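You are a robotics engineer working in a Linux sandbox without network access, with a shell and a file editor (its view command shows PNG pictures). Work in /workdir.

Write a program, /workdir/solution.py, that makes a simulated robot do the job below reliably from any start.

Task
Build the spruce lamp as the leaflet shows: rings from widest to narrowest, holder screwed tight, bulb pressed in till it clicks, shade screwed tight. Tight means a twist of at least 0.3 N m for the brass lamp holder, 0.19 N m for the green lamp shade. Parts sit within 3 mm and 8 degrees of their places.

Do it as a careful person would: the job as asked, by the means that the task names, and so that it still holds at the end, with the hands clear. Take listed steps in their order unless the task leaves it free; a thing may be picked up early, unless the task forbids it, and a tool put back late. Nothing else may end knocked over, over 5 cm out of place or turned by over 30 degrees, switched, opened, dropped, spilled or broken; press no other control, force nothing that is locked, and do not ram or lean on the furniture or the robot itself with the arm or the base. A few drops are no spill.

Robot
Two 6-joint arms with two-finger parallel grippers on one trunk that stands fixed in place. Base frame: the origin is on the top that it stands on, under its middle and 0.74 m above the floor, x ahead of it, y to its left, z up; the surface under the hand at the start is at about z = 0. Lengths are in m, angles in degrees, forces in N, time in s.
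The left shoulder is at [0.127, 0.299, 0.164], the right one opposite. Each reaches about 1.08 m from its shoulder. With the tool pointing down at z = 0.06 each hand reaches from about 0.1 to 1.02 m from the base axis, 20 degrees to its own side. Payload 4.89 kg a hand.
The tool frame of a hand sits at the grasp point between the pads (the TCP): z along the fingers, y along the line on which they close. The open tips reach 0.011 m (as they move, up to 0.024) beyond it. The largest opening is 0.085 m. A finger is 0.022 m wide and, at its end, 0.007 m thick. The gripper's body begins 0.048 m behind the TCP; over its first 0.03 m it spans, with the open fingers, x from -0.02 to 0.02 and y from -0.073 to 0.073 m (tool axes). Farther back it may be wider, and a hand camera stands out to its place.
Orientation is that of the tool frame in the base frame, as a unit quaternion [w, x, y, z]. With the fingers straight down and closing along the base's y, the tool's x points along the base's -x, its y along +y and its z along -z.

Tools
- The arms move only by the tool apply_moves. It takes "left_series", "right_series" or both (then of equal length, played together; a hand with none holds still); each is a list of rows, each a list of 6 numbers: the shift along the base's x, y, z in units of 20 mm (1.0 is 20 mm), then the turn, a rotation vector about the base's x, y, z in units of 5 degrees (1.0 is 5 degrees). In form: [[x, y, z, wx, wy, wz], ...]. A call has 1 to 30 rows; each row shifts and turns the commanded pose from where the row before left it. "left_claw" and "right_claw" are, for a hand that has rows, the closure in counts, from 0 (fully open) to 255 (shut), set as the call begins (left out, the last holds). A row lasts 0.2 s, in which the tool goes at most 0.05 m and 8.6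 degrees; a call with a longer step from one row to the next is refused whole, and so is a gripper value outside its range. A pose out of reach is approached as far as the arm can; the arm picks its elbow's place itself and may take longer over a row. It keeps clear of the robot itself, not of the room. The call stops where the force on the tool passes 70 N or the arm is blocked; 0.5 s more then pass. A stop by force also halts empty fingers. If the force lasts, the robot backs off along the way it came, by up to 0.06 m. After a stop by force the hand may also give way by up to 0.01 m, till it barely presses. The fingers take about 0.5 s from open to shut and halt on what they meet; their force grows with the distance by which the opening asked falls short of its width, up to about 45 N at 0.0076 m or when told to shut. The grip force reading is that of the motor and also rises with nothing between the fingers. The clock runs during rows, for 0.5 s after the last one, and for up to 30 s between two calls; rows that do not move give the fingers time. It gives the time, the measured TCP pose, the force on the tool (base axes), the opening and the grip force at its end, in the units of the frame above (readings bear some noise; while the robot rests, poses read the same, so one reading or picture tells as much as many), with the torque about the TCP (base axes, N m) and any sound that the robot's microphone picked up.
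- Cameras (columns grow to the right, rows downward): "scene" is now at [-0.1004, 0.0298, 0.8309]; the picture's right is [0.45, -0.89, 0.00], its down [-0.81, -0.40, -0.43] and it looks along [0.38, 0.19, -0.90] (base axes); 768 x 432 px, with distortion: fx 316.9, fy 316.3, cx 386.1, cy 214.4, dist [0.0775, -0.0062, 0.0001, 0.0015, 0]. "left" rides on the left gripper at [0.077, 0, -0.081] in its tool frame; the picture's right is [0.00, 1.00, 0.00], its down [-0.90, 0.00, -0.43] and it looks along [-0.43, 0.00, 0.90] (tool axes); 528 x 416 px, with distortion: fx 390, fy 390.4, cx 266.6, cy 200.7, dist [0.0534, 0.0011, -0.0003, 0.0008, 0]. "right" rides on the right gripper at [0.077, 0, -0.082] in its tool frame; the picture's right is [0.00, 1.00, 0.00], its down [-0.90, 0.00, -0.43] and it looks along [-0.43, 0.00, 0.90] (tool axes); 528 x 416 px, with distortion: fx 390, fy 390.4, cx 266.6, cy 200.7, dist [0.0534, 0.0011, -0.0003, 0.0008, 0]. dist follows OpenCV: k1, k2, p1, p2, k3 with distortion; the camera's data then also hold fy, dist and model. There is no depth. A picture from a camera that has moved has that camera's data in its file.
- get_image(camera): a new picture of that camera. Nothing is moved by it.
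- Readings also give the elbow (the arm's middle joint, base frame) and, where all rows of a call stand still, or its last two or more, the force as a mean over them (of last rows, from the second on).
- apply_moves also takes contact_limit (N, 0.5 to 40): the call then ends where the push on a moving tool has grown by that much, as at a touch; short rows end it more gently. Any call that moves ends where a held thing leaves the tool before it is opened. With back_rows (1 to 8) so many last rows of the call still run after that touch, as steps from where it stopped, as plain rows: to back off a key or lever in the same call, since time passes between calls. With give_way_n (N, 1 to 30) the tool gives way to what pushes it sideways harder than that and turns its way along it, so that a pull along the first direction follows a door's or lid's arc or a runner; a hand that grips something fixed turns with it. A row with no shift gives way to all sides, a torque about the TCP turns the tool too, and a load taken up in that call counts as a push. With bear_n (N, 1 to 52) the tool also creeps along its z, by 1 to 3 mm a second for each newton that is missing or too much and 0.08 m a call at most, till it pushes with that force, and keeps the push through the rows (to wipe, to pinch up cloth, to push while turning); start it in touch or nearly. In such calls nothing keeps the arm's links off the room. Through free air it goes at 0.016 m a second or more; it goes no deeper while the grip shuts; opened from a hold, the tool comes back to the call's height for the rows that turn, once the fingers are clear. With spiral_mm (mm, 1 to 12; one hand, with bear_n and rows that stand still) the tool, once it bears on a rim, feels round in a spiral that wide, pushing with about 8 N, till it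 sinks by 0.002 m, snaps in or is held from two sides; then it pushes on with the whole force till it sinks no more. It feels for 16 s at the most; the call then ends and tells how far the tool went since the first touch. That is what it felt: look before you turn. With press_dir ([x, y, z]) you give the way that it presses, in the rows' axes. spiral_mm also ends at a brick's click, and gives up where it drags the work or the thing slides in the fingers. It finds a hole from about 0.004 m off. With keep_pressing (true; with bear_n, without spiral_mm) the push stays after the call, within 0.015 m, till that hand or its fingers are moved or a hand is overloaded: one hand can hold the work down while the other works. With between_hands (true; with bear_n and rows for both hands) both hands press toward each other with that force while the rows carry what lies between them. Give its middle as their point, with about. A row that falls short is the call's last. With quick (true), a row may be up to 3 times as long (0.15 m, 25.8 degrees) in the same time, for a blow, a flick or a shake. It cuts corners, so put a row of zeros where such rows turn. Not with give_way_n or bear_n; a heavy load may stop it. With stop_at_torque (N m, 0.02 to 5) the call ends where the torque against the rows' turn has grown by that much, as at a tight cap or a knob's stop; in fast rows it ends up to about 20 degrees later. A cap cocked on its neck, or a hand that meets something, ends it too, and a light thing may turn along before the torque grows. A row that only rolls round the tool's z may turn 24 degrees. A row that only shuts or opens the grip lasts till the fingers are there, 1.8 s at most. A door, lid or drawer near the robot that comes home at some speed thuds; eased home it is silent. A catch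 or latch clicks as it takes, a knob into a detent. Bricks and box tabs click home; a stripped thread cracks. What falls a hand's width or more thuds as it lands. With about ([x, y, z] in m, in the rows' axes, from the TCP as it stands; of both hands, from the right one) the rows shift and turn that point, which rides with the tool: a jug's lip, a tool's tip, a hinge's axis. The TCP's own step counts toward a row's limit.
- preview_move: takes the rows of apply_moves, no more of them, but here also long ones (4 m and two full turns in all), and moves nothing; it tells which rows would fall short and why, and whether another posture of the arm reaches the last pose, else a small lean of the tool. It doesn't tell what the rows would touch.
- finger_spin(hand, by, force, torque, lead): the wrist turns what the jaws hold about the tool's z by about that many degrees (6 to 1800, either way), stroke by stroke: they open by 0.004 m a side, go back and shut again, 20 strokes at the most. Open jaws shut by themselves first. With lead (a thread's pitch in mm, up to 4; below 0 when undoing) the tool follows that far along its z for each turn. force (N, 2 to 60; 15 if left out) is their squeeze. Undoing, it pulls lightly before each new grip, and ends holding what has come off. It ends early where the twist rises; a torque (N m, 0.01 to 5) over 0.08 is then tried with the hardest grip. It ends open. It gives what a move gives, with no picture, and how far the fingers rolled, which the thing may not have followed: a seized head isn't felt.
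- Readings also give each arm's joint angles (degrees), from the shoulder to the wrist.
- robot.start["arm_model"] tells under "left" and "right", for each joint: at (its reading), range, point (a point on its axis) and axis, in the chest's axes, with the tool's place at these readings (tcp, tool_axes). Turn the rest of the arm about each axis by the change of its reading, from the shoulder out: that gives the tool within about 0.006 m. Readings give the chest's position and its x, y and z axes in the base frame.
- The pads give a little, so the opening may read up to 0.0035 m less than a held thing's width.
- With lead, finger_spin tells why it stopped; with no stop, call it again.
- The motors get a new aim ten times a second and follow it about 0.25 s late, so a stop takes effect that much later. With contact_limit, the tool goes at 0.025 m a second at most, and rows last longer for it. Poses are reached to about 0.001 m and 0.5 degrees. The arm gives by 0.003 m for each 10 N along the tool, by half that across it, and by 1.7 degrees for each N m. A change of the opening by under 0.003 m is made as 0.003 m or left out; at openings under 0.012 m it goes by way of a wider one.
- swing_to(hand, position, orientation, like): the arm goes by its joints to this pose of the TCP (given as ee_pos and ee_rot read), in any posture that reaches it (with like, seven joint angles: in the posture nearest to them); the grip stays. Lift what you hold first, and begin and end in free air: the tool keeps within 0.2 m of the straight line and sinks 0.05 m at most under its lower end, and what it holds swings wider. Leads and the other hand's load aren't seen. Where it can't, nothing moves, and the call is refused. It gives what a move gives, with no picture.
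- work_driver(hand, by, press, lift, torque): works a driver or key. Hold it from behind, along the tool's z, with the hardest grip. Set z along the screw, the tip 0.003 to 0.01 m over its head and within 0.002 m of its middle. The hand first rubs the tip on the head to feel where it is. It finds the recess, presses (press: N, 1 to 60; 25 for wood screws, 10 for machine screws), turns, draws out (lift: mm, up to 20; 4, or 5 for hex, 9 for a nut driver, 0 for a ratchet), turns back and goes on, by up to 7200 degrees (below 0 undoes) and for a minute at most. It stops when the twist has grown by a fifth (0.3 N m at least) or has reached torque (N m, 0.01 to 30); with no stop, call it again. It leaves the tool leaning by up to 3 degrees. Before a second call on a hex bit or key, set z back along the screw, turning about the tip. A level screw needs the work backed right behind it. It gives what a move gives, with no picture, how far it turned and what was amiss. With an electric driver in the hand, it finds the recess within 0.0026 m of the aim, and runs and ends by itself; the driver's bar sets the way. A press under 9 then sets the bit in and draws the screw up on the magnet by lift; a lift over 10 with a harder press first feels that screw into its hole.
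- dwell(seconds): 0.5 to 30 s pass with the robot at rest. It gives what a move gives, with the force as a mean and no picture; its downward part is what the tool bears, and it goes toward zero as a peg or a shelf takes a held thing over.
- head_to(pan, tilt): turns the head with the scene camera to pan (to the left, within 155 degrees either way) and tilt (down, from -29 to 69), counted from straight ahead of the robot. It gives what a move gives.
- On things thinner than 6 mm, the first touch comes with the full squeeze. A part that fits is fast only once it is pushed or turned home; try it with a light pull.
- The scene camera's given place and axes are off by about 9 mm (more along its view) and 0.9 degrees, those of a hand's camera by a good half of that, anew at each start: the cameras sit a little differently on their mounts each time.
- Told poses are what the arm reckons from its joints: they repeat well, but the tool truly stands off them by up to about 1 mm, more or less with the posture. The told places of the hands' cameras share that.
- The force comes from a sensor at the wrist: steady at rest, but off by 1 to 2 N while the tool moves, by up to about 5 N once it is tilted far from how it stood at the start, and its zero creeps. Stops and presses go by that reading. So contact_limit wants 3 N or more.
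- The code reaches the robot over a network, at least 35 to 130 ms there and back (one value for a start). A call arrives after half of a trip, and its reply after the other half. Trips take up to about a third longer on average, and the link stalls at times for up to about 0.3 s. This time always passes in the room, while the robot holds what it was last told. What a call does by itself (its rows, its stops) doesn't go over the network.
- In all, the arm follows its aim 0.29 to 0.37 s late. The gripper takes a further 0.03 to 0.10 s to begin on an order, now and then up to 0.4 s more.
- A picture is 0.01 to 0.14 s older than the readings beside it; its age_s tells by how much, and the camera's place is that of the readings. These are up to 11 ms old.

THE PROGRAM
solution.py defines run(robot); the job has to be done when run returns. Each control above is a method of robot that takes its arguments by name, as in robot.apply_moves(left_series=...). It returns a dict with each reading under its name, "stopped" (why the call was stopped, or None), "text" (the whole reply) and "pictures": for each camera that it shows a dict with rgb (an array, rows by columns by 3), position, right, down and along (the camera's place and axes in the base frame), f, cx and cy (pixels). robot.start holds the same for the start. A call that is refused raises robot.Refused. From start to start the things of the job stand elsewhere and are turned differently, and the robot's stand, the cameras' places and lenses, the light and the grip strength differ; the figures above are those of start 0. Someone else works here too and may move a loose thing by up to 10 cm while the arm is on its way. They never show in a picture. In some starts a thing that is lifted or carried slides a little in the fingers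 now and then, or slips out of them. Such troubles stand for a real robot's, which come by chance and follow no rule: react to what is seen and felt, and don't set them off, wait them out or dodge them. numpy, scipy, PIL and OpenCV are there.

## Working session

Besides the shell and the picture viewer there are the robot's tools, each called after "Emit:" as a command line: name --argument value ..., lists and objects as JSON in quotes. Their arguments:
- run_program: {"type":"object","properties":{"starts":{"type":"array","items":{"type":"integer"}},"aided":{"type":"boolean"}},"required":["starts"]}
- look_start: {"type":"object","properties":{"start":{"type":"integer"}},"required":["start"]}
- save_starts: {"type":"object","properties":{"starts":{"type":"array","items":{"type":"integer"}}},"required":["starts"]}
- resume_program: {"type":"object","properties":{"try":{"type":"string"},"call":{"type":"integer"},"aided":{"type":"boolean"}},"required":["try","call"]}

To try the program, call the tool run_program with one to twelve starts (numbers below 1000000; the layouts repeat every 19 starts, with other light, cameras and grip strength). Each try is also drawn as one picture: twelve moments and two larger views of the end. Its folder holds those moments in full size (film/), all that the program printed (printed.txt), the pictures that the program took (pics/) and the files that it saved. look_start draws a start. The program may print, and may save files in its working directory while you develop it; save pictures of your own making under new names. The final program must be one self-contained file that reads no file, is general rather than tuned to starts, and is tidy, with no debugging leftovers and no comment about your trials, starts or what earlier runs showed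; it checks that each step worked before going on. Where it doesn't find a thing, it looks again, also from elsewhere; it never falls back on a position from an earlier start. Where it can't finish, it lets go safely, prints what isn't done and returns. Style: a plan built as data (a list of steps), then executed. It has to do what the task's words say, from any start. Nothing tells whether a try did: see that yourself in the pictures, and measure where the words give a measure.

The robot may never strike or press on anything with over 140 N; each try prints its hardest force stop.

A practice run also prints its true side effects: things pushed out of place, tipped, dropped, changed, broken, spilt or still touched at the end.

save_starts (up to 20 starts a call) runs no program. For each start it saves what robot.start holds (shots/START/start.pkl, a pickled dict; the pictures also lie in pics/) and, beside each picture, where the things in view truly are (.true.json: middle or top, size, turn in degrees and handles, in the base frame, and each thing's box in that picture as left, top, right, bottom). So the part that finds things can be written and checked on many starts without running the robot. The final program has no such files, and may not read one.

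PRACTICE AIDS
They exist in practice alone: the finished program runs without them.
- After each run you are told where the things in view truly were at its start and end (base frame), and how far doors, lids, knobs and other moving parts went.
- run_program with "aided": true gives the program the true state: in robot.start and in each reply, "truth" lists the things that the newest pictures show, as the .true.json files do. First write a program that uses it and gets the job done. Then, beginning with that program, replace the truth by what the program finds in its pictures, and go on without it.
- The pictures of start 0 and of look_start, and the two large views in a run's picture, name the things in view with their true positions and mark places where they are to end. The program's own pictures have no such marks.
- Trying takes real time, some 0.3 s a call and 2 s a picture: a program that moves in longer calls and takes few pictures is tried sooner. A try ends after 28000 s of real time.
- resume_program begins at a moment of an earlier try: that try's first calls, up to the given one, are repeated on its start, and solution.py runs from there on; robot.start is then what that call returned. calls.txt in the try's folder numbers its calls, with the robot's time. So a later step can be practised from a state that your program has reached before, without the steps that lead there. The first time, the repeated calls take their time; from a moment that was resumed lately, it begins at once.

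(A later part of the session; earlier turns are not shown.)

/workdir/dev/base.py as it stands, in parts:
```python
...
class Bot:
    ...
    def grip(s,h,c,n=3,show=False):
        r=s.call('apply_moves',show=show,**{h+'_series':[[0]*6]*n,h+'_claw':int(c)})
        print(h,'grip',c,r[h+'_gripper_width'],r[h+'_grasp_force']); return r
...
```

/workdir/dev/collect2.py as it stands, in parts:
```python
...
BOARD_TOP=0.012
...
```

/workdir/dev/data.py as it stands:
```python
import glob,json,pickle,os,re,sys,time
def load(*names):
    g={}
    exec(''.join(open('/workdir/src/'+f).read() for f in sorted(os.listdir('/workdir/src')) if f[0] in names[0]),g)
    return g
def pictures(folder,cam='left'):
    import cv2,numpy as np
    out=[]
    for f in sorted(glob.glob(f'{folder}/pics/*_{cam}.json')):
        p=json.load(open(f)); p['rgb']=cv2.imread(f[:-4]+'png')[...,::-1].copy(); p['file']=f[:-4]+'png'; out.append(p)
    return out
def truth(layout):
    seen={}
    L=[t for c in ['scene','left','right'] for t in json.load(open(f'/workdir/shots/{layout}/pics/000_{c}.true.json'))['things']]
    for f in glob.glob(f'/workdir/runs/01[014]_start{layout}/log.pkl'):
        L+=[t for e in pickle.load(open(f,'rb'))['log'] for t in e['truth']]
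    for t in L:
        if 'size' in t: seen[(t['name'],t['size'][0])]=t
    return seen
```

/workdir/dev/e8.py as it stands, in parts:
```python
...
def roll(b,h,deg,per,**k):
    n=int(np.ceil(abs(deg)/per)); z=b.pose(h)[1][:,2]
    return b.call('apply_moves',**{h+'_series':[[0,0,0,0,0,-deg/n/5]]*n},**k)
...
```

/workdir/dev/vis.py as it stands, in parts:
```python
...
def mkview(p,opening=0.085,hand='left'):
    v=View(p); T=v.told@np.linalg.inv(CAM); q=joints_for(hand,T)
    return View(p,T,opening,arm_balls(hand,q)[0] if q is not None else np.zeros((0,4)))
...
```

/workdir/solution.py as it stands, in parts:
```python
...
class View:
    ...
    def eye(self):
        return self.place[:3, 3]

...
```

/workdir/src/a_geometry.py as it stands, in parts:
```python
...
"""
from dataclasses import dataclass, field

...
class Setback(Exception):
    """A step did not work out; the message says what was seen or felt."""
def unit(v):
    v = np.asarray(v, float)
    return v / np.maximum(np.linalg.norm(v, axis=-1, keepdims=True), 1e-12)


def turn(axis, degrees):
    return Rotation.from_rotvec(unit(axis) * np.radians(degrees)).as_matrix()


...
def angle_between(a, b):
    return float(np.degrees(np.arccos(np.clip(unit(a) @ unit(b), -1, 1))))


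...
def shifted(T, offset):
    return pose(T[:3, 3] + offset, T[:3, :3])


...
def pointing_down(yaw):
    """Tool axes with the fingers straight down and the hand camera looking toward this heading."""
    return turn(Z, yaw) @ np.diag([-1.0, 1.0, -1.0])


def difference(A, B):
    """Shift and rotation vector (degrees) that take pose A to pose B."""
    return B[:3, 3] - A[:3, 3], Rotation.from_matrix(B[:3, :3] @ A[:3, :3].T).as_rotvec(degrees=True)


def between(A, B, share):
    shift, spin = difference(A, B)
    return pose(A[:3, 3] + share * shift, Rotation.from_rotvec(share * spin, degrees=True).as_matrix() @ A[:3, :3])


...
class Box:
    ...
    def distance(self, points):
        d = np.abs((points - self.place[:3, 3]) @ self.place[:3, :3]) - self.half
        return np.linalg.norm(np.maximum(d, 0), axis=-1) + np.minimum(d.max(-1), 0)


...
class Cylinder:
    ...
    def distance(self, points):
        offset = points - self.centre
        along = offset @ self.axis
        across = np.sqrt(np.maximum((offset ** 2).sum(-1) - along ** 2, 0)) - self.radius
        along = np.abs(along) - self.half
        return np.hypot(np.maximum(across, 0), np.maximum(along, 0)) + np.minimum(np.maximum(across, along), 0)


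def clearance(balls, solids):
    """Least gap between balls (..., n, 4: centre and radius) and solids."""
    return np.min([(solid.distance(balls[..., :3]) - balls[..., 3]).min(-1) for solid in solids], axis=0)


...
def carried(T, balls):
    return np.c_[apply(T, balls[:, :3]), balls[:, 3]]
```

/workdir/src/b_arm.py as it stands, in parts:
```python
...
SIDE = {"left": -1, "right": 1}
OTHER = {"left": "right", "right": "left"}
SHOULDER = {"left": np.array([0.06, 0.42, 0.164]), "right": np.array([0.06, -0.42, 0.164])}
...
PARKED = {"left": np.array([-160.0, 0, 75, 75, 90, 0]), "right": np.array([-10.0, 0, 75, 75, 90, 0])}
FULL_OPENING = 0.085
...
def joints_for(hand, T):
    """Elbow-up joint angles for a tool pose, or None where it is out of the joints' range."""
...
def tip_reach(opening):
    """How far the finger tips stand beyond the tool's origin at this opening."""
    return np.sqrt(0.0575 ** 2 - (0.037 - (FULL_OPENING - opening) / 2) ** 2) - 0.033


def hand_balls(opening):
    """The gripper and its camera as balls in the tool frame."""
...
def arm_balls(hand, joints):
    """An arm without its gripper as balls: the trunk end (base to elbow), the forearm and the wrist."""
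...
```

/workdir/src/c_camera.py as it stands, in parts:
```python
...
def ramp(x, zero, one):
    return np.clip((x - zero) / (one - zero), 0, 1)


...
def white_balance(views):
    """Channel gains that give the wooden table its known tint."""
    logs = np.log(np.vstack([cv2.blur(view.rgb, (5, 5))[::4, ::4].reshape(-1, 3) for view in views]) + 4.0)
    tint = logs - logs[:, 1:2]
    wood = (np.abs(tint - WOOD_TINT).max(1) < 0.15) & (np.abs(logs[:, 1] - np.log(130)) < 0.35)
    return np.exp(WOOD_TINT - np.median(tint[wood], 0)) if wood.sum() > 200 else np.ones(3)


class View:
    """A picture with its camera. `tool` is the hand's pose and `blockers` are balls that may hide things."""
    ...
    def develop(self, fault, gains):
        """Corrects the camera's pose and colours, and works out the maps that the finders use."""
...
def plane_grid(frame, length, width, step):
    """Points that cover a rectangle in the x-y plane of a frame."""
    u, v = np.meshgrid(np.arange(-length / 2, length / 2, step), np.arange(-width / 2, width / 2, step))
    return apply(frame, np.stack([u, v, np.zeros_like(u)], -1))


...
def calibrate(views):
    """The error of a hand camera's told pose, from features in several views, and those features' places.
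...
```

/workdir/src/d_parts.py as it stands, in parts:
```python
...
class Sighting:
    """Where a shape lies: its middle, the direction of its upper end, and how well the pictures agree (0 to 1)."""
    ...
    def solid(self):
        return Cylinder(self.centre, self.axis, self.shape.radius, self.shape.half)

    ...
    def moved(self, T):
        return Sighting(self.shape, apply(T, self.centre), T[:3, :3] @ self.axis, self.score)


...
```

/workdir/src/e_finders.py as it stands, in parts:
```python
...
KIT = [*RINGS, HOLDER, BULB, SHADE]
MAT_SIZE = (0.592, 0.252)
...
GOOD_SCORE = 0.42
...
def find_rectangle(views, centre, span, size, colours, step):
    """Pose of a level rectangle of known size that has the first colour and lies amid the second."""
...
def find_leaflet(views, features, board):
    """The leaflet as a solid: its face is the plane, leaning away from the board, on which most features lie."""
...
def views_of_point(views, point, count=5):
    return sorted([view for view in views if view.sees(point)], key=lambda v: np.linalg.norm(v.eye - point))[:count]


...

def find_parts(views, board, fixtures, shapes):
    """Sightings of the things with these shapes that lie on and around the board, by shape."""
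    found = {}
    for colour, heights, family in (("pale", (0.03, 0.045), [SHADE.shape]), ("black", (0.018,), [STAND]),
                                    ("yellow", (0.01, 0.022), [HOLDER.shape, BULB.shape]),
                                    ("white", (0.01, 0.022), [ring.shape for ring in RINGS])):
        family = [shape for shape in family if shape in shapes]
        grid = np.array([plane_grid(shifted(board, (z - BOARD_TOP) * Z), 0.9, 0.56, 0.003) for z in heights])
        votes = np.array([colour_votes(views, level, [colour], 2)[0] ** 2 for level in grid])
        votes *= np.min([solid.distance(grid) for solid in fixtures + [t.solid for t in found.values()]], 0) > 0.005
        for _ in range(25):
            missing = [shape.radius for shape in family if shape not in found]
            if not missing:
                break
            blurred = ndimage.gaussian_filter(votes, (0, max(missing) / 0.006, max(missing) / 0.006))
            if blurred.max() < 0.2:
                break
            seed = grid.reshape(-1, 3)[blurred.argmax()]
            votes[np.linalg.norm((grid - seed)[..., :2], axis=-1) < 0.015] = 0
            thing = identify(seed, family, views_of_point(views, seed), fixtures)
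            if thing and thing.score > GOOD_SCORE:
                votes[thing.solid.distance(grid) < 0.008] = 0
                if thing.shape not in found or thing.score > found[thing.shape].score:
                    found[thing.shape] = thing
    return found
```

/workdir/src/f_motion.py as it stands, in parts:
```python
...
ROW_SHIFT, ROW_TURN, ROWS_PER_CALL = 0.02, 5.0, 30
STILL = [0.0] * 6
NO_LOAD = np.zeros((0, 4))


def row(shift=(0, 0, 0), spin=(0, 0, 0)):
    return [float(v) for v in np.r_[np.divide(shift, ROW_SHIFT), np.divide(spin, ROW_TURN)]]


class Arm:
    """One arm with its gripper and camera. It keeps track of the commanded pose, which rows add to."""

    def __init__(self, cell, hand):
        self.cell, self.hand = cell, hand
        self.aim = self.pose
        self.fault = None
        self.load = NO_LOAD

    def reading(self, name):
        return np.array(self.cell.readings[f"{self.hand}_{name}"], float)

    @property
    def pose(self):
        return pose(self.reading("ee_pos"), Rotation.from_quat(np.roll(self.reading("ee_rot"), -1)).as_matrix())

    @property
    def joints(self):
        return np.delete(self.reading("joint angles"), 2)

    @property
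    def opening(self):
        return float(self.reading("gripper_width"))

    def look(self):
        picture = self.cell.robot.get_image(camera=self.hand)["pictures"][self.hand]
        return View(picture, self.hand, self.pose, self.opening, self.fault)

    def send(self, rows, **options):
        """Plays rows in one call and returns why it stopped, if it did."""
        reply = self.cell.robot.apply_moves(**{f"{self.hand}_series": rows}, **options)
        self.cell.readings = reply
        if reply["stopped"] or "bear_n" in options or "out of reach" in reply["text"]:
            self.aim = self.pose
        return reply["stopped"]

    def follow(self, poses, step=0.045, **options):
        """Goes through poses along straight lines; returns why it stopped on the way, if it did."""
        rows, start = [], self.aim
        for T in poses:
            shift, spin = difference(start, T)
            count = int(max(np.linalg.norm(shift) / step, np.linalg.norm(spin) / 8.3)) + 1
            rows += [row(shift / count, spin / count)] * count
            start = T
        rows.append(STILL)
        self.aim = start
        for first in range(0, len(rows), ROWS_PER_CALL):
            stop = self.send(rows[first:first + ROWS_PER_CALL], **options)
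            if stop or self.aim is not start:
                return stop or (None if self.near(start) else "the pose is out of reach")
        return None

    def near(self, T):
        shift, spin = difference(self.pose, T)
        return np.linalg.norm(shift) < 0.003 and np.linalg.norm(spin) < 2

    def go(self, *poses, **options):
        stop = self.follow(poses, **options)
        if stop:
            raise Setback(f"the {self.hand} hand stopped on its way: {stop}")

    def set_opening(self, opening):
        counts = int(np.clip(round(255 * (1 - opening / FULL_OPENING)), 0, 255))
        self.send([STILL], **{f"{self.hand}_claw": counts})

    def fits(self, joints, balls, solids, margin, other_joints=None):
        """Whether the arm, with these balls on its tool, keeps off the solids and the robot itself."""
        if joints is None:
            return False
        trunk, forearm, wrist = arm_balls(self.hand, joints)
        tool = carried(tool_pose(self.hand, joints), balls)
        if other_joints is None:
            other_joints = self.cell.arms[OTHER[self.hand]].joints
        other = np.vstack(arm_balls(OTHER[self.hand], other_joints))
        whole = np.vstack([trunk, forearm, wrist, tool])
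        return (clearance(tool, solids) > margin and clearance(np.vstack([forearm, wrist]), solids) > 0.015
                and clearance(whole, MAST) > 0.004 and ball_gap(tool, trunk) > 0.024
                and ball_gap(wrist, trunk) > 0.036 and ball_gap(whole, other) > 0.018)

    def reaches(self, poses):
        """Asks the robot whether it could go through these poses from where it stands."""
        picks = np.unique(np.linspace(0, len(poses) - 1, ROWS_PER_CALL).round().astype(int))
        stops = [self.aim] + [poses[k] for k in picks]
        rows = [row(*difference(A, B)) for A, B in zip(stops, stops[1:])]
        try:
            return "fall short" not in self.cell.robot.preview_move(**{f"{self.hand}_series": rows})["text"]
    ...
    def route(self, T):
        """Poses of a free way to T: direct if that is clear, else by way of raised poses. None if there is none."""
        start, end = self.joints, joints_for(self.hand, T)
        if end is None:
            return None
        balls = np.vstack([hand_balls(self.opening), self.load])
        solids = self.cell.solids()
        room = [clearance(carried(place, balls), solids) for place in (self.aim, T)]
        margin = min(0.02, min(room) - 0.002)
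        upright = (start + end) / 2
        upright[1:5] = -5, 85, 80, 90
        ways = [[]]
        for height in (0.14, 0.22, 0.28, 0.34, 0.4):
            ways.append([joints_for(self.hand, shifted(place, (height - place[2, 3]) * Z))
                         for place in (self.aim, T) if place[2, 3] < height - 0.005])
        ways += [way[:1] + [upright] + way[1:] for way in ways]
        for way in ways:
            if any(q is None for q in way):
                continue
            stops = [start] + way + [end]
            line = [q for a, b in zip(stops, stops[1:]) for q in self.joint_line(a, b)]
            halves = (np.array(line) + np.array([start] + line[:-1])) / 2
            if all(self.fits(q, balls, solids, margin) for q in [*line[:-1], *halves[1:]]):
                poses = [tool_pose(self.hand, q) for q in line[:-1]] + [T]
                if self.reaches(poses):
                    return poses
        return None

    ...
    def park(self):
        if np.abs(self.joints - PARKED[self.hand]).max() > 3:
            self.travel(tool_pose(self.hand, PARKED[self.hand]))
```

```bash
cd /workdir; python - <<'E'
p='src/f_motion.py'; s=open(p).read()
a=s.index('class Arm:'); b=s.index('    def fits(')
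s=s[:a]+'''class Arm:
    """One arm with its gripper and camera. It keeps track of the commanded pose, which rows add to."""

    def __init__(self, cell, hand):
        self.cell, self.hand = cell, hand
        self.aim = self.pose
        self.camera_fault, self.camera_gains = np.eye(4), None
        self.held = None

    def reading(self, name):
        return np.array(self.cell.readings[f"{self.hand}_{name}"], float)

    @property
    def pose(self):
        return pose(self.reading("ee_pos"), Rotation.from_quat(np.roll(self.reading("ee_rot"), -1)).as_matrix())

    @property
    def joints(self):
        return np.delete(self.reading("joint angles"), 2)

    @property
    def opening(self):
        return float(self.reading("gripper_width"))

    @property
    def balls(self):
        return np.vstack([hand_balls(self.opening)] + ([self.held.thing.rims] if self.held else []))

    def look(self):
        picture = self.cell.robot.get_image(camera=self.hand)["pictures"][self.hand]
        view = View(picture, self.pose, self.opening, arm_balls(self.hand, self.joints)[0])
        return view.develop(self.camera_fault, white_balance([view]) if self.camera_gains is None
                            else self.camera_gains)

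    def send(self, rows, **options):
        """Plays rows in one call and returns why it stopped, if it did."""
        reply = self.cell.readings = self.cell.robot.apply_moves(**{f"{self.hand}_series": rows}, **options)
        stop = reply["stopped"] or ("the pose is out of reach" if "out of reach" in reply["text"] else None)
        for step in rows:
            self.aim = pose(self.aim[:3, 3] + ROW_SHIFT * np.array(step[:3]),
                            Rotation.from_rotvec(ROW_TURN * np.array(step[3:]), degrees=True).as_matrix()
                            @ self.aim[:3, :3])
        if stop or "bear_n" in options:
            self.aim = self.pose
        if stop and "left the tool" in stop:
            self.held = None
            raise Setback("the part slipped out of the fingers")
        return stop

    def follow(self, poses, step=0.045, **options):
        """Goes through poses along straight lines; returns why it stopped on the way, if it did."""
        rows = []
        for A, B in zip([self.aim, *poses], poses):
            shift, spin = difference(A, B)
            count = int(max(np.linalg.norm(shift) / step, np.linalg.norm(spin) / 8.3)) + 1
            rows += [row(shift / count, spin / count)] * count
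        rows.append(STILL)
        for first in range(0, len(rows), ROWS_PER_CALL):
            stop = self.send(rows[first:first + ROWS_PER_CALL], **options)
            if stop:
                return stop
        self.aim = between(self.aim, self.pose, 0.3)
        return None

    def go(self, *poses, **options):
        stop = self.follow(poses, **options)
        if stop:
            raise Setback(f"the {self.hand} hand stopped on its way: {stop}")

    def set_opening(self, opening):
        counts = int(np.clip(round(255 * (1 - opening / FULL_OPENING)), 0, 255))
        self.send([STILL], **{f"{self.hand}_claw": counts})

    def let_go(self, opening):
        self.held = None
        self.set_opening(opening)

'''+s[b:]
s=s.replace('''        balls = np.vstack([hand_balls(self.opening), self.load])
        solids = self.cell.solids()
''','''        balls, solids = self.balls, self.cell.solids()
''').replace('NO_LOAD = np.zeros((0, 4))\n','')
s=s.replace('''    def fits(self, joints, balls, solids, margin, other_joints=None):''','''    def fits(self, joints, balls, solids, margin):''')
s=s.replace('''        if other_joints is None:
            other_joints = self.cell.arms[OTHER[self.hand]].joints
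        other = np.vstack(arm_balls(OTHER[self.hand], other_joints))
''','''        other = self.cell.resting_balls[OTHER[self.hand]]
''')
open(p,'w').write(s)
E
cat > src/g_cell.py <<'E'
# ----------------------------------------------------------------------------- the bench

TABLE = Box(pose(-Z), (3, 3, 1))
UNSEEN_ROOM = Box(pose([0, 0, 0]), (3, 3, 0.27))
SURVEY_HEIGHT = 0.32
NEAR_TOUR = [(0.27, -0.02, 180), (0.06, -0.03, 180), (-0.13, -0.03, 180), (-0.12, -0.04, -90),
             (-0.28, -0.02, 0), (-0.09, -0.03, 0), (0.1, -0.02, 0), (0.1, -0.02, -90)]
WIDE_TOUR = [(0.3, -0.08, -90), (0.42, -0.08, -45), (0.32, 0.04, 0), (0.34, 0.14, 90), (0.16, 0.1, 90),
             (0.0, 0.04, 90), (-0.2, 0.02, 90), (-0.26, -0.06, 135), (-0.28, -0.14, 180), (-0.3, -0.14, -90)]


class Cell:
    """The robot and what it has seen of the bench."""

    def __init__(self, robot):
        self.robot, self.readings = robot, robot.start
        self.arms = {hand: Arm(self, hand) for hand in SIDE}
        self.resting_balls = {hand: np.vstack(arm_balls(hand, arm.joints)) for hand, arm in self.arms.items()}
        self.board = self.foot = self.leaflet = self.post = None
        self.views, self.loose, self.built, self.failed_grasps = [], {}, [], []

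    def on_post(self, height):
        return np.r_[self.post, height]

    def lamp_top(self):
        return max([POST_TOP] + [kind.seat + kind.shape.half for kind in self.built])

    def fixtures(self):
        """The table, the board, the leaflet, the foot in its jig and the lamp as far as it is built."""
        board = Box(shifted(self.board, -BOARD_TOP * Z), (*np.divide(BOARD_SIZE, 2), BOARD_TOP))
        foot = Box(shifted(self.foot, -FOOT_TOP * Z), (0.055, 0.055, FOOT_TOP))
        lamp = [Cylinder(self.on_post(kind.seat), Z, kind.shape.radius, kind.shape.half) for kind in self.built]
        return [TABLE, board, self.leaflet, foot, Cylinder(self.on_post(0), Z, 0.005, POST_TOP), *lamp]

    def solids(self, without=None):
        """All that the hands keep off; what lies farther from the board than has been searched counts as cluttered."""
        if self.post is None:
            return [UNSEEN_ROOM]
        beyond = [Box(self.board @ pose([u, v, 0]), (1, 1, 0.11)) for u, v in ((1.55, 0), (-1.55, 0), (0, 1.4), (0, -1.4))]
        return self.fixtures() + beyond + [thing.solid for shape, thing in self.loose.items() if shape is not without]

    def use(self, hand):
        """Parks the other arm and returns this one."""
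        other = self.arms[OTHER[hand]]
        other.park()
        self.resting_balls = {name: np.vstack(arm_balls(name, PARKED[name])) for name in SIDE}
        return self.arms[hand]

    def tour(self, stops):
        """Pictures of the left hand's camera from these places and headings over the board."""
        arm, views = self.use("left"), []
        arm.set_opening(FULL_OPENING)
        for u, v, yaw in stops:
            poses = arm.route(self.board @ pose([u, v, SURVEY_HEIGHT - BOARD_TOP], pointing_down(yaw)))
            if poses:
                arm.go(*poses)
                views.append(arm.look())
        return views

    def spot_board(self):
        """Finds the board roughly with the scene camera."""
        view = View(self.robot.get_image(camera="scene")["pictures"]["scene"])
        view.develop(np.eye(4), white_balance([view]))
        self.board = find_rectangle([view], [0.35, 0, BOARD_TOP], 1.6, MAT_SIZE, ("green", "wood"), 0.004)

    def survey(self, wide=False):
        """Looks over the whole bench, calibrating the left hand's camera on the way, and finds all that is on it."""
        arm = self.arms["left"]
        views = self.tour(NEAR_TOUR + WIDE_TOUR * wide)
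        gains = white_balance(views)
        fault, features = calibrate([view.develop(np.eye(4), gains) for view in views[:len(NEAR_TOUR)]])
        arm.camera_fault, arm.camera_gains = fault, gains
        self.views = [view.develop(fault, gains) for view in views]
        self.board = find_rectangle(views, self.board[:3, 3], 0.8, MAT_SIZE, ("green", "wood"), 0.0015)
        self.foot = find_rectangle(views, self.board[:3, 3] + (FOOT_TOP - BOARD_TOP) * Z, 0.5, FOOT_SIZE,
                                   ("wood", "green"), 0.0015)
        self.leaflet, self.post = find_leaflet(views, features, self.board), self.foot[:2, 3]
        self.sight_lamp(views_of_point(views, self.on_post(POST_TOP)), 0.003)
        lamp = Cylinder(self.on_post(0), Z, 0.012, 0.22)
        wanted = [kind.shape for kind in KIT if kind not in self.built] + [STAND]
        self.loose = find_parts(views, self.board, self.fixtures() + [lamp], wanted, 0.6 * wide)

    def sight_lamp(self, views, doubt):
        """Measures anew where the lamp's axis is, from the post's end or the holder; returns how well they fit."""
        shape, height = (HOLDER.shape, HOLDER.seat) if HOLDER in self.built else (POST_END, POST_TOP - POST_END.half)
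        top = fit(Sighting(shape, self.on_post(height), Z), views, shift=(doubt, doubt, 0.0005), tilt=0.01,
                  axes=np.eye(3))
        if top.score > GOOD_SCORE:
            self.post = top.centre[:2]
        return top.score


E
cat > src/h_planning.py <<'E'
# ----------------------------------------------------------------------------- choosing grasps

PAD_HALF_WIDTH, PAD_LENGTH = 0.011, 0.034
RELEASE_MARGIN = 0.014
STANDOFF = 0.08


@dataclass
class Grip:
    """A part in the fingers: its kind, where it is in the tool frame, and the width at which it is held."""

    kind: Kind
    thing: Sighting
    width: float

    def tool_pose(self, centre, yaw, tilt=0):
        """The tool's pose that puts the part's middle at a point, with its axis this far from upright."""
        axes = pointing_down(yaw)
        axis = axes @ self.thing.axis
        axes = turn(np.cross(axis, Z) + 1e-9 * Y, angle_between(axis, Z) - tilt) @ axes
        return pose(centre - axes @ self.thing.centre, axes)


@dataclass
class Goal:
    """Where a part is lowered: its middle goes from `entry` straight down to between two heights."""

    entry: np.ndarray
    lowest: float
    highest: float
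    tilt: float = 0.0


@dataclass
class Grasp:
    """A way to take a part: with which hand, the tool's pose, the opening on the way in, and the grip it gives."""

    hand: str
    place: np.ndarray
    opening: float
    grip: Grip


def backed_off(T, distance):
    return shifted(T, -distance * T[:3, 2])


def goal_on_lamp(cell, kind):
    entry = cell.on_post(cell.lamp_top() + kind.shape.half + 0.006)
    if kind in RINGS:
        return Goal(entry, kind.seat + 0.0015, max(kind.seat + 0.004, POST_TOP - 0.016))
    return Goal(entry, kind.seat, kind.seat + 0.005)


def goals_on_board(cell, kind):
    """Free places in good reach of the left hand, for the part as near upright as will do; the bulb is laid flat."""
    spots = plane_grid(cell.board, 0.48, 0.16, 0.02).reshape(-1, 3)
    others = cell.solids(without=kind.shape)[2:]
    room = np.minimum(np.min([solid.distance(spots) for solid in others], axis=0), 0.09)
    reach = np.linalg.norm((spots - SHOULDER["left"])[:, :2], axis=1)
    spot = spots[np.argmax(room - 0.1 * np.abs(reach - 0.36) - (reach < 0.26))]
    for tilt in (90,) if kind is BULB else (0, 25, 50, 70, 90):
        rest = BOARD_TOP + (kind.shape.corners @ [np.sin(np.radians(tilt)), -np.cos(np.radians(tilt))]).max()
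        yield Goal(np.r_[spot[:2], rest + 0.03], rest, rest + 0.004, tilt)


def ways_down(arm, grip, goal):
    """Headings of the hand with which a part can be lowered to a goal, each with the height at which it is let go."""
    solids = arm.cell.solids(without=grip.kind.shape)
    balls = np.vstack([hand_balls(grip.width), hand_balls(grip.width + RELEASE_MARGIN)])
    heights = np.arange(goal.lowest, goal.highest + 0.001, 0.002)
    entries = [(yaw, grip.tool_pose(goal.entry, yaw, goal.tilt)) for yaw in range(0, 360, 15)]
    postures = [(joints_for(arm.hand, T), yaw, T) for yaw, T in entries]
    postures = [entry for entry in postures if entry[0] is not None and abs(entry[0][5]) < 150]
    for joints, yaw, T in sorted(postures, key=lambda entry: np.abs(entry[0] - arm.joints).sum()
                                 + 3 * abs(entry[0][4] - 90) + 0.5 * abs(entry[0][5])):
        ends = [shifted(T, (height - goal.entry[2]) * Z) for height in heights]
        free = np.flatnonzero(clearance(np.array([carried(end, balls) for end in ends]), solids) > 0.0015)
        if free.size and all(arm.fits(joints_for(arm.hand, place), balls, solids, 0.0015) for place in
                             (T, shifted(T, 0.03 * Z), ends[free[0]], backed_off(ends[free[0]], 0.06))):
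            yield yaw, heights[free[0]]


def grasp_directions(kind, thing):
    """Tool axes that suit a part, each with a cost, the width held and the line along which the pads touch."""
    level = unit(np.cross(thing.axis, Z) + 1e-9 * X)
    line = thing.centre + np.linspace(*kind.band, 17)[:, None] * thing.axis
    for around in range(0, 360, 15):
        across = turn(thing.axis, around) @ level
        for pitch in range(-130, 131, 10):
            z = turn(across, pitch) @ -thing.axis
            cost = 0.5 * (pitch != 0) + abs(pitch) / 60 + 0.5 * (pitch < -25)
            yield np.c_[np.cross(across, z), across, z], cost, kind.width, line
        for y in (thing.axis, -thing.axis) if kind is BULB else ():
            end = thing.centre + np.linspace(-0.004, 0.004, 17)[:, None] * across
            yield np.c_[np.cross(y, across), y, across], 5, 2 * kind.shape.half, end


def place_fingers(axes, width, line, thing, solids):
    """The best depth, sideways offset and opening for one direction of the tool: (cost, pose, opening) or None."""
    tip = tip_reach(width)
    spots = np.array([[x, 0, tip - bite] for bite in (0.003, 0.005, 0.007, 0.01, 0.014)
                      for x in (0, 0.003, -0.003, 0.006, -0.006)])
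    origins = line.mean(0) - spots @ axes.T
    touch = (line - origins[:, None]) @ axes
    covered = ((np.abs(touch[..., 0]) < PAD_HALF_WIDTH - 0.0015) & (touch[..., 2] < tip - 0.001)
               & (touch[..., 2] > tip - PAD_LENGTH)).mean(1)
    costs = 2 * np.maximum(0.75 - covered, 0) + 40 * np.abs(spots[:, 0]) + 0.1 * ramp(tip - spots[:, 2], 0.01, 0)

    def gaps(balls, others, lift=0.0):
        return clearance(carried(pose(lift * Z, axes), balls) + np.c_[origins, 0 * costs][:, None], others)

    closed, best = gaps(hand_balls(width), solids), None
    for spare, extra in ((0.016, 0), (0.01, 0.3), (0.006, 0.7)):
        balls = hand_balls(width + spare)
        swept = np.vstack([balls] + [balls[::3] - [0, 0, back, 0] for back in (0.012, 0.03, 0.055)])
        total = costs + extra + 0.8 * ramp(gaps(balls, solids, 0.006), 0.008, 0.002)
        total[np.minimum(closed, gaps(swept, solids + [thing.solid])) < 0.002] = np.inf
        k = total.argmin()
        if total[k] < (best[0] if best else np.inf):
            best = total[k], pose(origins[k], axes), width + spare
        if best and best[0] < costs.min() + 0.3:
            break
    return best


def grasps(cell, hand, kind):
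    """The grasps that a hand can make of a loose part, the best first."""
    arm, thing = cell.arms[hand], cell.loose[kind.shape]
    solids = cell.solids(without=kind.shape)
    near = [solid for solid in solids if solid.distance(thing.centre) < 0.2]
    queue = []
    for axes, cost, width, line in grasp_directions(kind, thing):
        lean = angle_between(axes[:, 2], -Z)
        joints = joints_for(hand, pose(thing.centre, axes)) if lean < 66 else None
        if joints is not None:
            tried = sum(angle_between(axes[:, 0], other[:3, 0]) < 25 for other in cell.failed_grasps)
            queue.append((cost + (lean / 40) ** 2 + tried + abs(joints[5]) / 1000, len(queue), axes, width, line, None))
    heapq.heapify(queue)
    while queue:
        cost, number, axes, width, line, placed = heapq.heappop(queue)
        if placed:
            place, opening = placed
            yield cost, Grasp(hand, place, opening, Grip(kind, thing.moved(np.linalg.inv(place)), width))
            continue
        balls = hand_balls(width + 0.016)
        if arm.fits(joints_for(hand, backed_off(pose(thing.centre, axes), STANDOFF)), balls, solids, 0.003):
            best = place_fingers(axes, width, line, thing, near)
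            if best and all(arm.fits(joints_for(hand, T), balls, [TABLE], -1) for T in
                            (best[1], backed_off(best[1], STANDOFF), shifted(best[1], 0.06 * Z))):
                heapq.heappush(queue, (cost + best[0], number, axes, width, line, best[1:]))


def choose_grasp(cell, kind):
    """A grasp from which the left hand can mount a part; failing that, one that brings it into a better place."""
    def serves(grasp, goal):
        return any(ways_down(cell.arms[grasp.hand], grasp.grip, goal))

    for cost, grasp in islice(grasps(cell, "left", kind), 40):
        if cost < 4.5 and serves(grasp, goal_on_lamp(cell, kind)):
            return grasp, None
    candidates = sorted([entry for hand in SIDE for entry in islice(grasps(cell, hand, kind), 25)], key=lambda e: e[0])
    for goal in goals_on_board(cell, kind):
        for _, grasp in candidates:
            if serves(grasp, goal):
                return grasp, goal
    raise Setback(f"no hand can get at the {kind.name}")


E
sed -i 's/^from dataclasses import dataclass, field/import heapq\nfrom dataclasses import dataclass\nfrom itertools import islice/' src/a_geometry.py
sed -i 's/def find_parts(views, board, fixtures, shapes):/def find_parts(views, board, fixtures, shapes, margin=0.0):/; s/(z - BOARD_TOP) \* Z), 0.9, 0.56, 0.003) for z in heights\])/(z - BOARD_TOP) * Z), 0.9 + margin, 0.56 + margin, 0.003)\n                         for z in heights])/' src/e_finders.py; sed -i 's/0.6 \* wide/0.25 * wide/' src/g_cell.py
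cat > dev/tplan.py <<'E'
from data import *
globals().update(load('abcdefgh'))
import vis
np.set_printoptions(suppress=True,precision=3,linewidth=200)
D=pickle.load(open('dev/set1.pkl','rb'))
class R: pass
def mkcell(lay):
    e=D[lay]; r=R(); r.start=pickle.load(open(f'shots/{lay}/start.pkl','rb')); c=Cell(r)
    c.resting_balls={n:np.vstack(arm_balls(n,PARKED[n])) for n in SIDE}
    c.board,c.foot,c.leaflet,c.post=e['board'],e['foot'],Box(*e['leaflet']),e['post'][:2]
    if 'loose' not in e:
        V=[View(p,v.tool,v.opening,v.blockers) for p in e['pics'][:8] for v in [vis.mkview(p)]]; g=white_balance(V); [v.develop(e['fault'],g) for v in V]
        f=find_parts(V,c.board,c.fixtures(),[k.shape for k in KIT]+[STAND]); e['loose']=[(f[s].centre,f[s].axis) for s in [k.shape for k in KIT]+[STAND]]
        pickle.dump(D,open('dev/set1.pkl','wb'))
    c.loose={s:Sighting(s,*a) for s,a in zip([k.shape for k in KIT]+[STAND],e['loose'])}
    return c
if __name__=='__main__':
  for lay in [int(a) for a in sys.argv[1:]] or [l for l in D if l not in (2,3,15)]:
    c=mkcell(lay); s=f'{lay}: '
    for k in KIT:
        t0=time.time()
        try:
            g,goal=choose_grasp(c,k); th=g.grip.thing
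            s+=f"| {g.hand[0]}{'*' if goal else ''} t{angle_between(c.loose[k.shape].axis,Z):.0f} l{angle_between(g.place[:3,2],-Z):.0f} p{np.degrees(np.arctan2(th.axis[0],-th.axis[2])):.0f} x{th.centre[0]*1000:.0f} b{(tip_reach(g.grip.width)-th.centre[2])*1000:.0f} o{(g.opening-g.grip.width)*1000:.0f} {time.time()-t0:.0f}s "
        except Setback as e: s+=f'| {e} '
        del c.loose[k.shape]; c.built.append(k)
    print(s)
E
python dev/tplan.py
```

```text
1: | l t0 l0 p0 x0 b5 o16 0s | l t19 l21 p40 x0 b5 o16 0s | l t0 l0 p-0 x0 b5 o16 0s | l t2 l19 p20 x-3 b5 o16 0s | l t0 l0 p0 x0 b5 o16 0s | l t0 l0 p0 x0 b5 o16 0s | l t0 l0 p0 x0 b11 o16 0s | l t89 l9 p80 x-5 b4 o16 0s | l t0 l0 p-0 x0 b-2 o16 0s 
0: | l t0 l0 p0 x0 b5 o16 0s | l t0 l0 p-0 x0 b5 o16 0s | l t26 l21 p30 x0 b5 o16 0s | l t0 l20 p20 x-0 b3 o16 0s | l t0 l20 p20 x-0 b3 o16 0s | l t0 l0 p0 x0 b5 o16 0s | l t0 l0 p-0 x-0 b11 o16 0s | l t88 l8 p80 x-5 b4 o16 0s | l t0 l0 p-0 x-0 b2 o16 0s 
14: | l t0 l0 p-0 x-0 b5 o16 0s | l t0 l20 p20 x-0 b3 o16 0s | l t0 l0 p0 x0 b5 o16 0s | l t0 l0 p-0 x0 b5 o16 0s | l t0 l0 p-0 x0 b5 o16 0s | l t0 l0 p0 x-0 b5 o16 0s | l t0 l0 p0 x0 b11 o16 0s | no hand can get at the bulb | l t0 l0 p-0 x-0 b2 o16 0s 
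16: | l t23 l23 p-0 x0 b7 o16 0s | l t17 l10 p10 x-0 b5 o16 0s | l t0 l0 p-0 x0 b5 o16 0s | l t0 l20 p20 x-0 b3 o16 0s | l t35 l19 p40 x-0 b5 o16 0s | l t0 l0 p-0 x0 b5 o16 0s | l t18 l18 p0 x0 b13 o16 0s | r* t89 l1 p61 x-0 b5 o16 7s | l t0 l0 p0 x-0 b2 o16 0s 
18: | l t20 l20 p-0 x0 b5 o16 0s | l t26 l13 p20 x0 b7 o16 0s | l t0 l0 p-0 x-0 b5 o16 0s | l t0 l0 p-0 x0 b5 o16 0s | l t0 l0 p0 x0 b5 o16 0s | l t0 l0 p-0 x-0 b5 o16 0s | l t0 l0 p-0 x0 b11 o16 0s | l t88 l8 p80 x-5 b4 o16 0s | l t52 l12 p-40 x8 b5 o16 0s 
5: | l t0 l0 p0 x0 b5 o16 0s | l t0 l0 p-0 x0 b5 o16 0s | l t0 l0 p-0 x0 b5 o16 0s | l t26 l39 p60 x-6 b3 o10 0s | l t0 l10 p10 x-3 b5 o16 0s | r* t85 l5 p-90 x0 b5 o16 4s | l t0 l0 p-0 x0 b11 o16 0s | l t91 l11 p80 x-5 b4 o16 0s | l t0 l0 p-0 x0 b-2 o16 0s 
6: | l t0 l0 p0 x0 b5 o16 0s | l t1 l1 p-0 x0 b5 o16 0s | l t0 l0 p-0 x0 b5 o16 0s | l t0 l0 p0 x0 b5 o16 0s | l t0 l0 p0 x0 b5 o16 1s | l t0 l0 p0 x-0 b5 o16 0s | l t39 l24 p-20 x-2 b11 o16 1s | l t90 l10 p80 x-5 b4 o16 0s | l t0 l0 p0 x0 b-2 o16 0s 
7: | l t17 l17 p0 x-0 b5 o16 0s | l t25 l12 p20 x-0 b7 o16 0s | l t34 l34 p0 x0 b5 o16 0s | l t4 l4 p-0 x0 b7 o16 0s | l t0 l0 p0 x0 b5 o16 1s | l t1 l1 p-0 x-0 b5 o16 0s | l t0 l0 p-0 x0 b11 o16 1s | l t90 l10 p80 x-5 b4 o16 0s | l t51 l11 p-40 x8 b5 o16 0s 
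8: | l t0 l0 p0 x-0 b5 o16 0s | l t22 l14 p-10 x-0 b7 o16 0s | l t19 l22 p40 x-6 b7 o16 0s | l t0 l0 p-0 x0 b5 o16 0s | l t0 l0 p-0 x-0 b5 o16 1s | l t79 l17 p70 x-0 b5 o16 0s | l t0 l0 p-0 x0 b11 o16 0s | l t90 l10 p80 x-5 b4 o16 0s | l t0 l0 p-0 x0 b-2 o16 0s 
9: | l t21 l21 p0 x0 b7 o16 0s | l t22 l14 p10 x0 b7 o16 0s | l t1 l1 p-0 x0 b5 o16 1s | l t30 l20 p40 x-0 b5 o16 0s | l t3 l13 p-10 x3 b5 o16 1s | l t0 l0 p-0 x0 b5 o16 0s | l t0 l0 p-0 x0 b11 o16 0s | l t101 l11 p90 x-5 b5 o16 0s | l t0 l0 p0 x0 b2 o16 0s 
```

```bash
cd /workdir; cat > dev/t.py <<'E'
from tplan import *
for lay in (14,16):
  c=mkcell(lay)
  for k in KIT[:7]: del c.loose[k.shape]; c.built.append(k)
  th=c.loose[BULB.shape]; b=th.moved(np.linalg.inv(c.board)); print(b.centre,b.axis,clearance(th.rims,[c.fixtures()[1]]),clearance(th.rims,[c.leaflet]),np.linalg.norm((th.centre-SHOULDER['left'])[:2]))
  for h in SIDE:
    for cost,g in islice(grasps(c,h,BULB),4): print(h,round(cost,2),g.grip.width,g.opening,angle_between(g.place[:3,2],-Z),g.grip.thing.centre,g.grip.thing.axis,[any(ways_down(c.arms[h],g.grip,goal)) for goal in goals_on_board(c,BULB)],any(ways_down(c.arms[h],g.grip,goal_on_lamp(c,BULB))))
E
python dev/t.py
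```

```text
[ 0.006 -0.145 -0.003] [0.946 0.325 0.   ] 0.0017012046795859548 0.04126266715197638 0.47346708474131477
[-0.073 -0.034  0.009] [-0.569  0.822  0.014] 0.00010211355328019513 0.13239209191524512 0.3566321135193014
left 5.16 0.042 0.058 0.7829434142151451 [-0.    -0.     0.017] [ 0.  1. -0.] [True] False
left 5.36 0.042 0.058 15.019951099478137 [ 0.    -0.     0.019] [ 0. -1. -0.] [True] False
left 5.42 0.042 0.058 15.019951099478137 [0.    0.    0.019] [-0.  1. -0.] [True] False
left 5.89 0.042 0.058 15.019951097958865 [-0.006 -0.     0.017] [0. 1. 0.] [True] False
right 5.07 0.042 0.058 0.7829434142151451 [-0.    -0.     0.017] [ 0.  1. -0.] [True] False
right 5.32 0.042 0.058 15.019951099478137 [0.    0.    0.019] [-0.  1. -0.] [True] False
right 5.46 0.042 0.058 15.019951099478137 [ 0.    -0.     0.019] [ 0. -1. -0.] [True] False
right 5.81 0.042 0.058 15.019951097958865 [-0.006 -0.     0.017] [0. 1. 0.] [True] False
```

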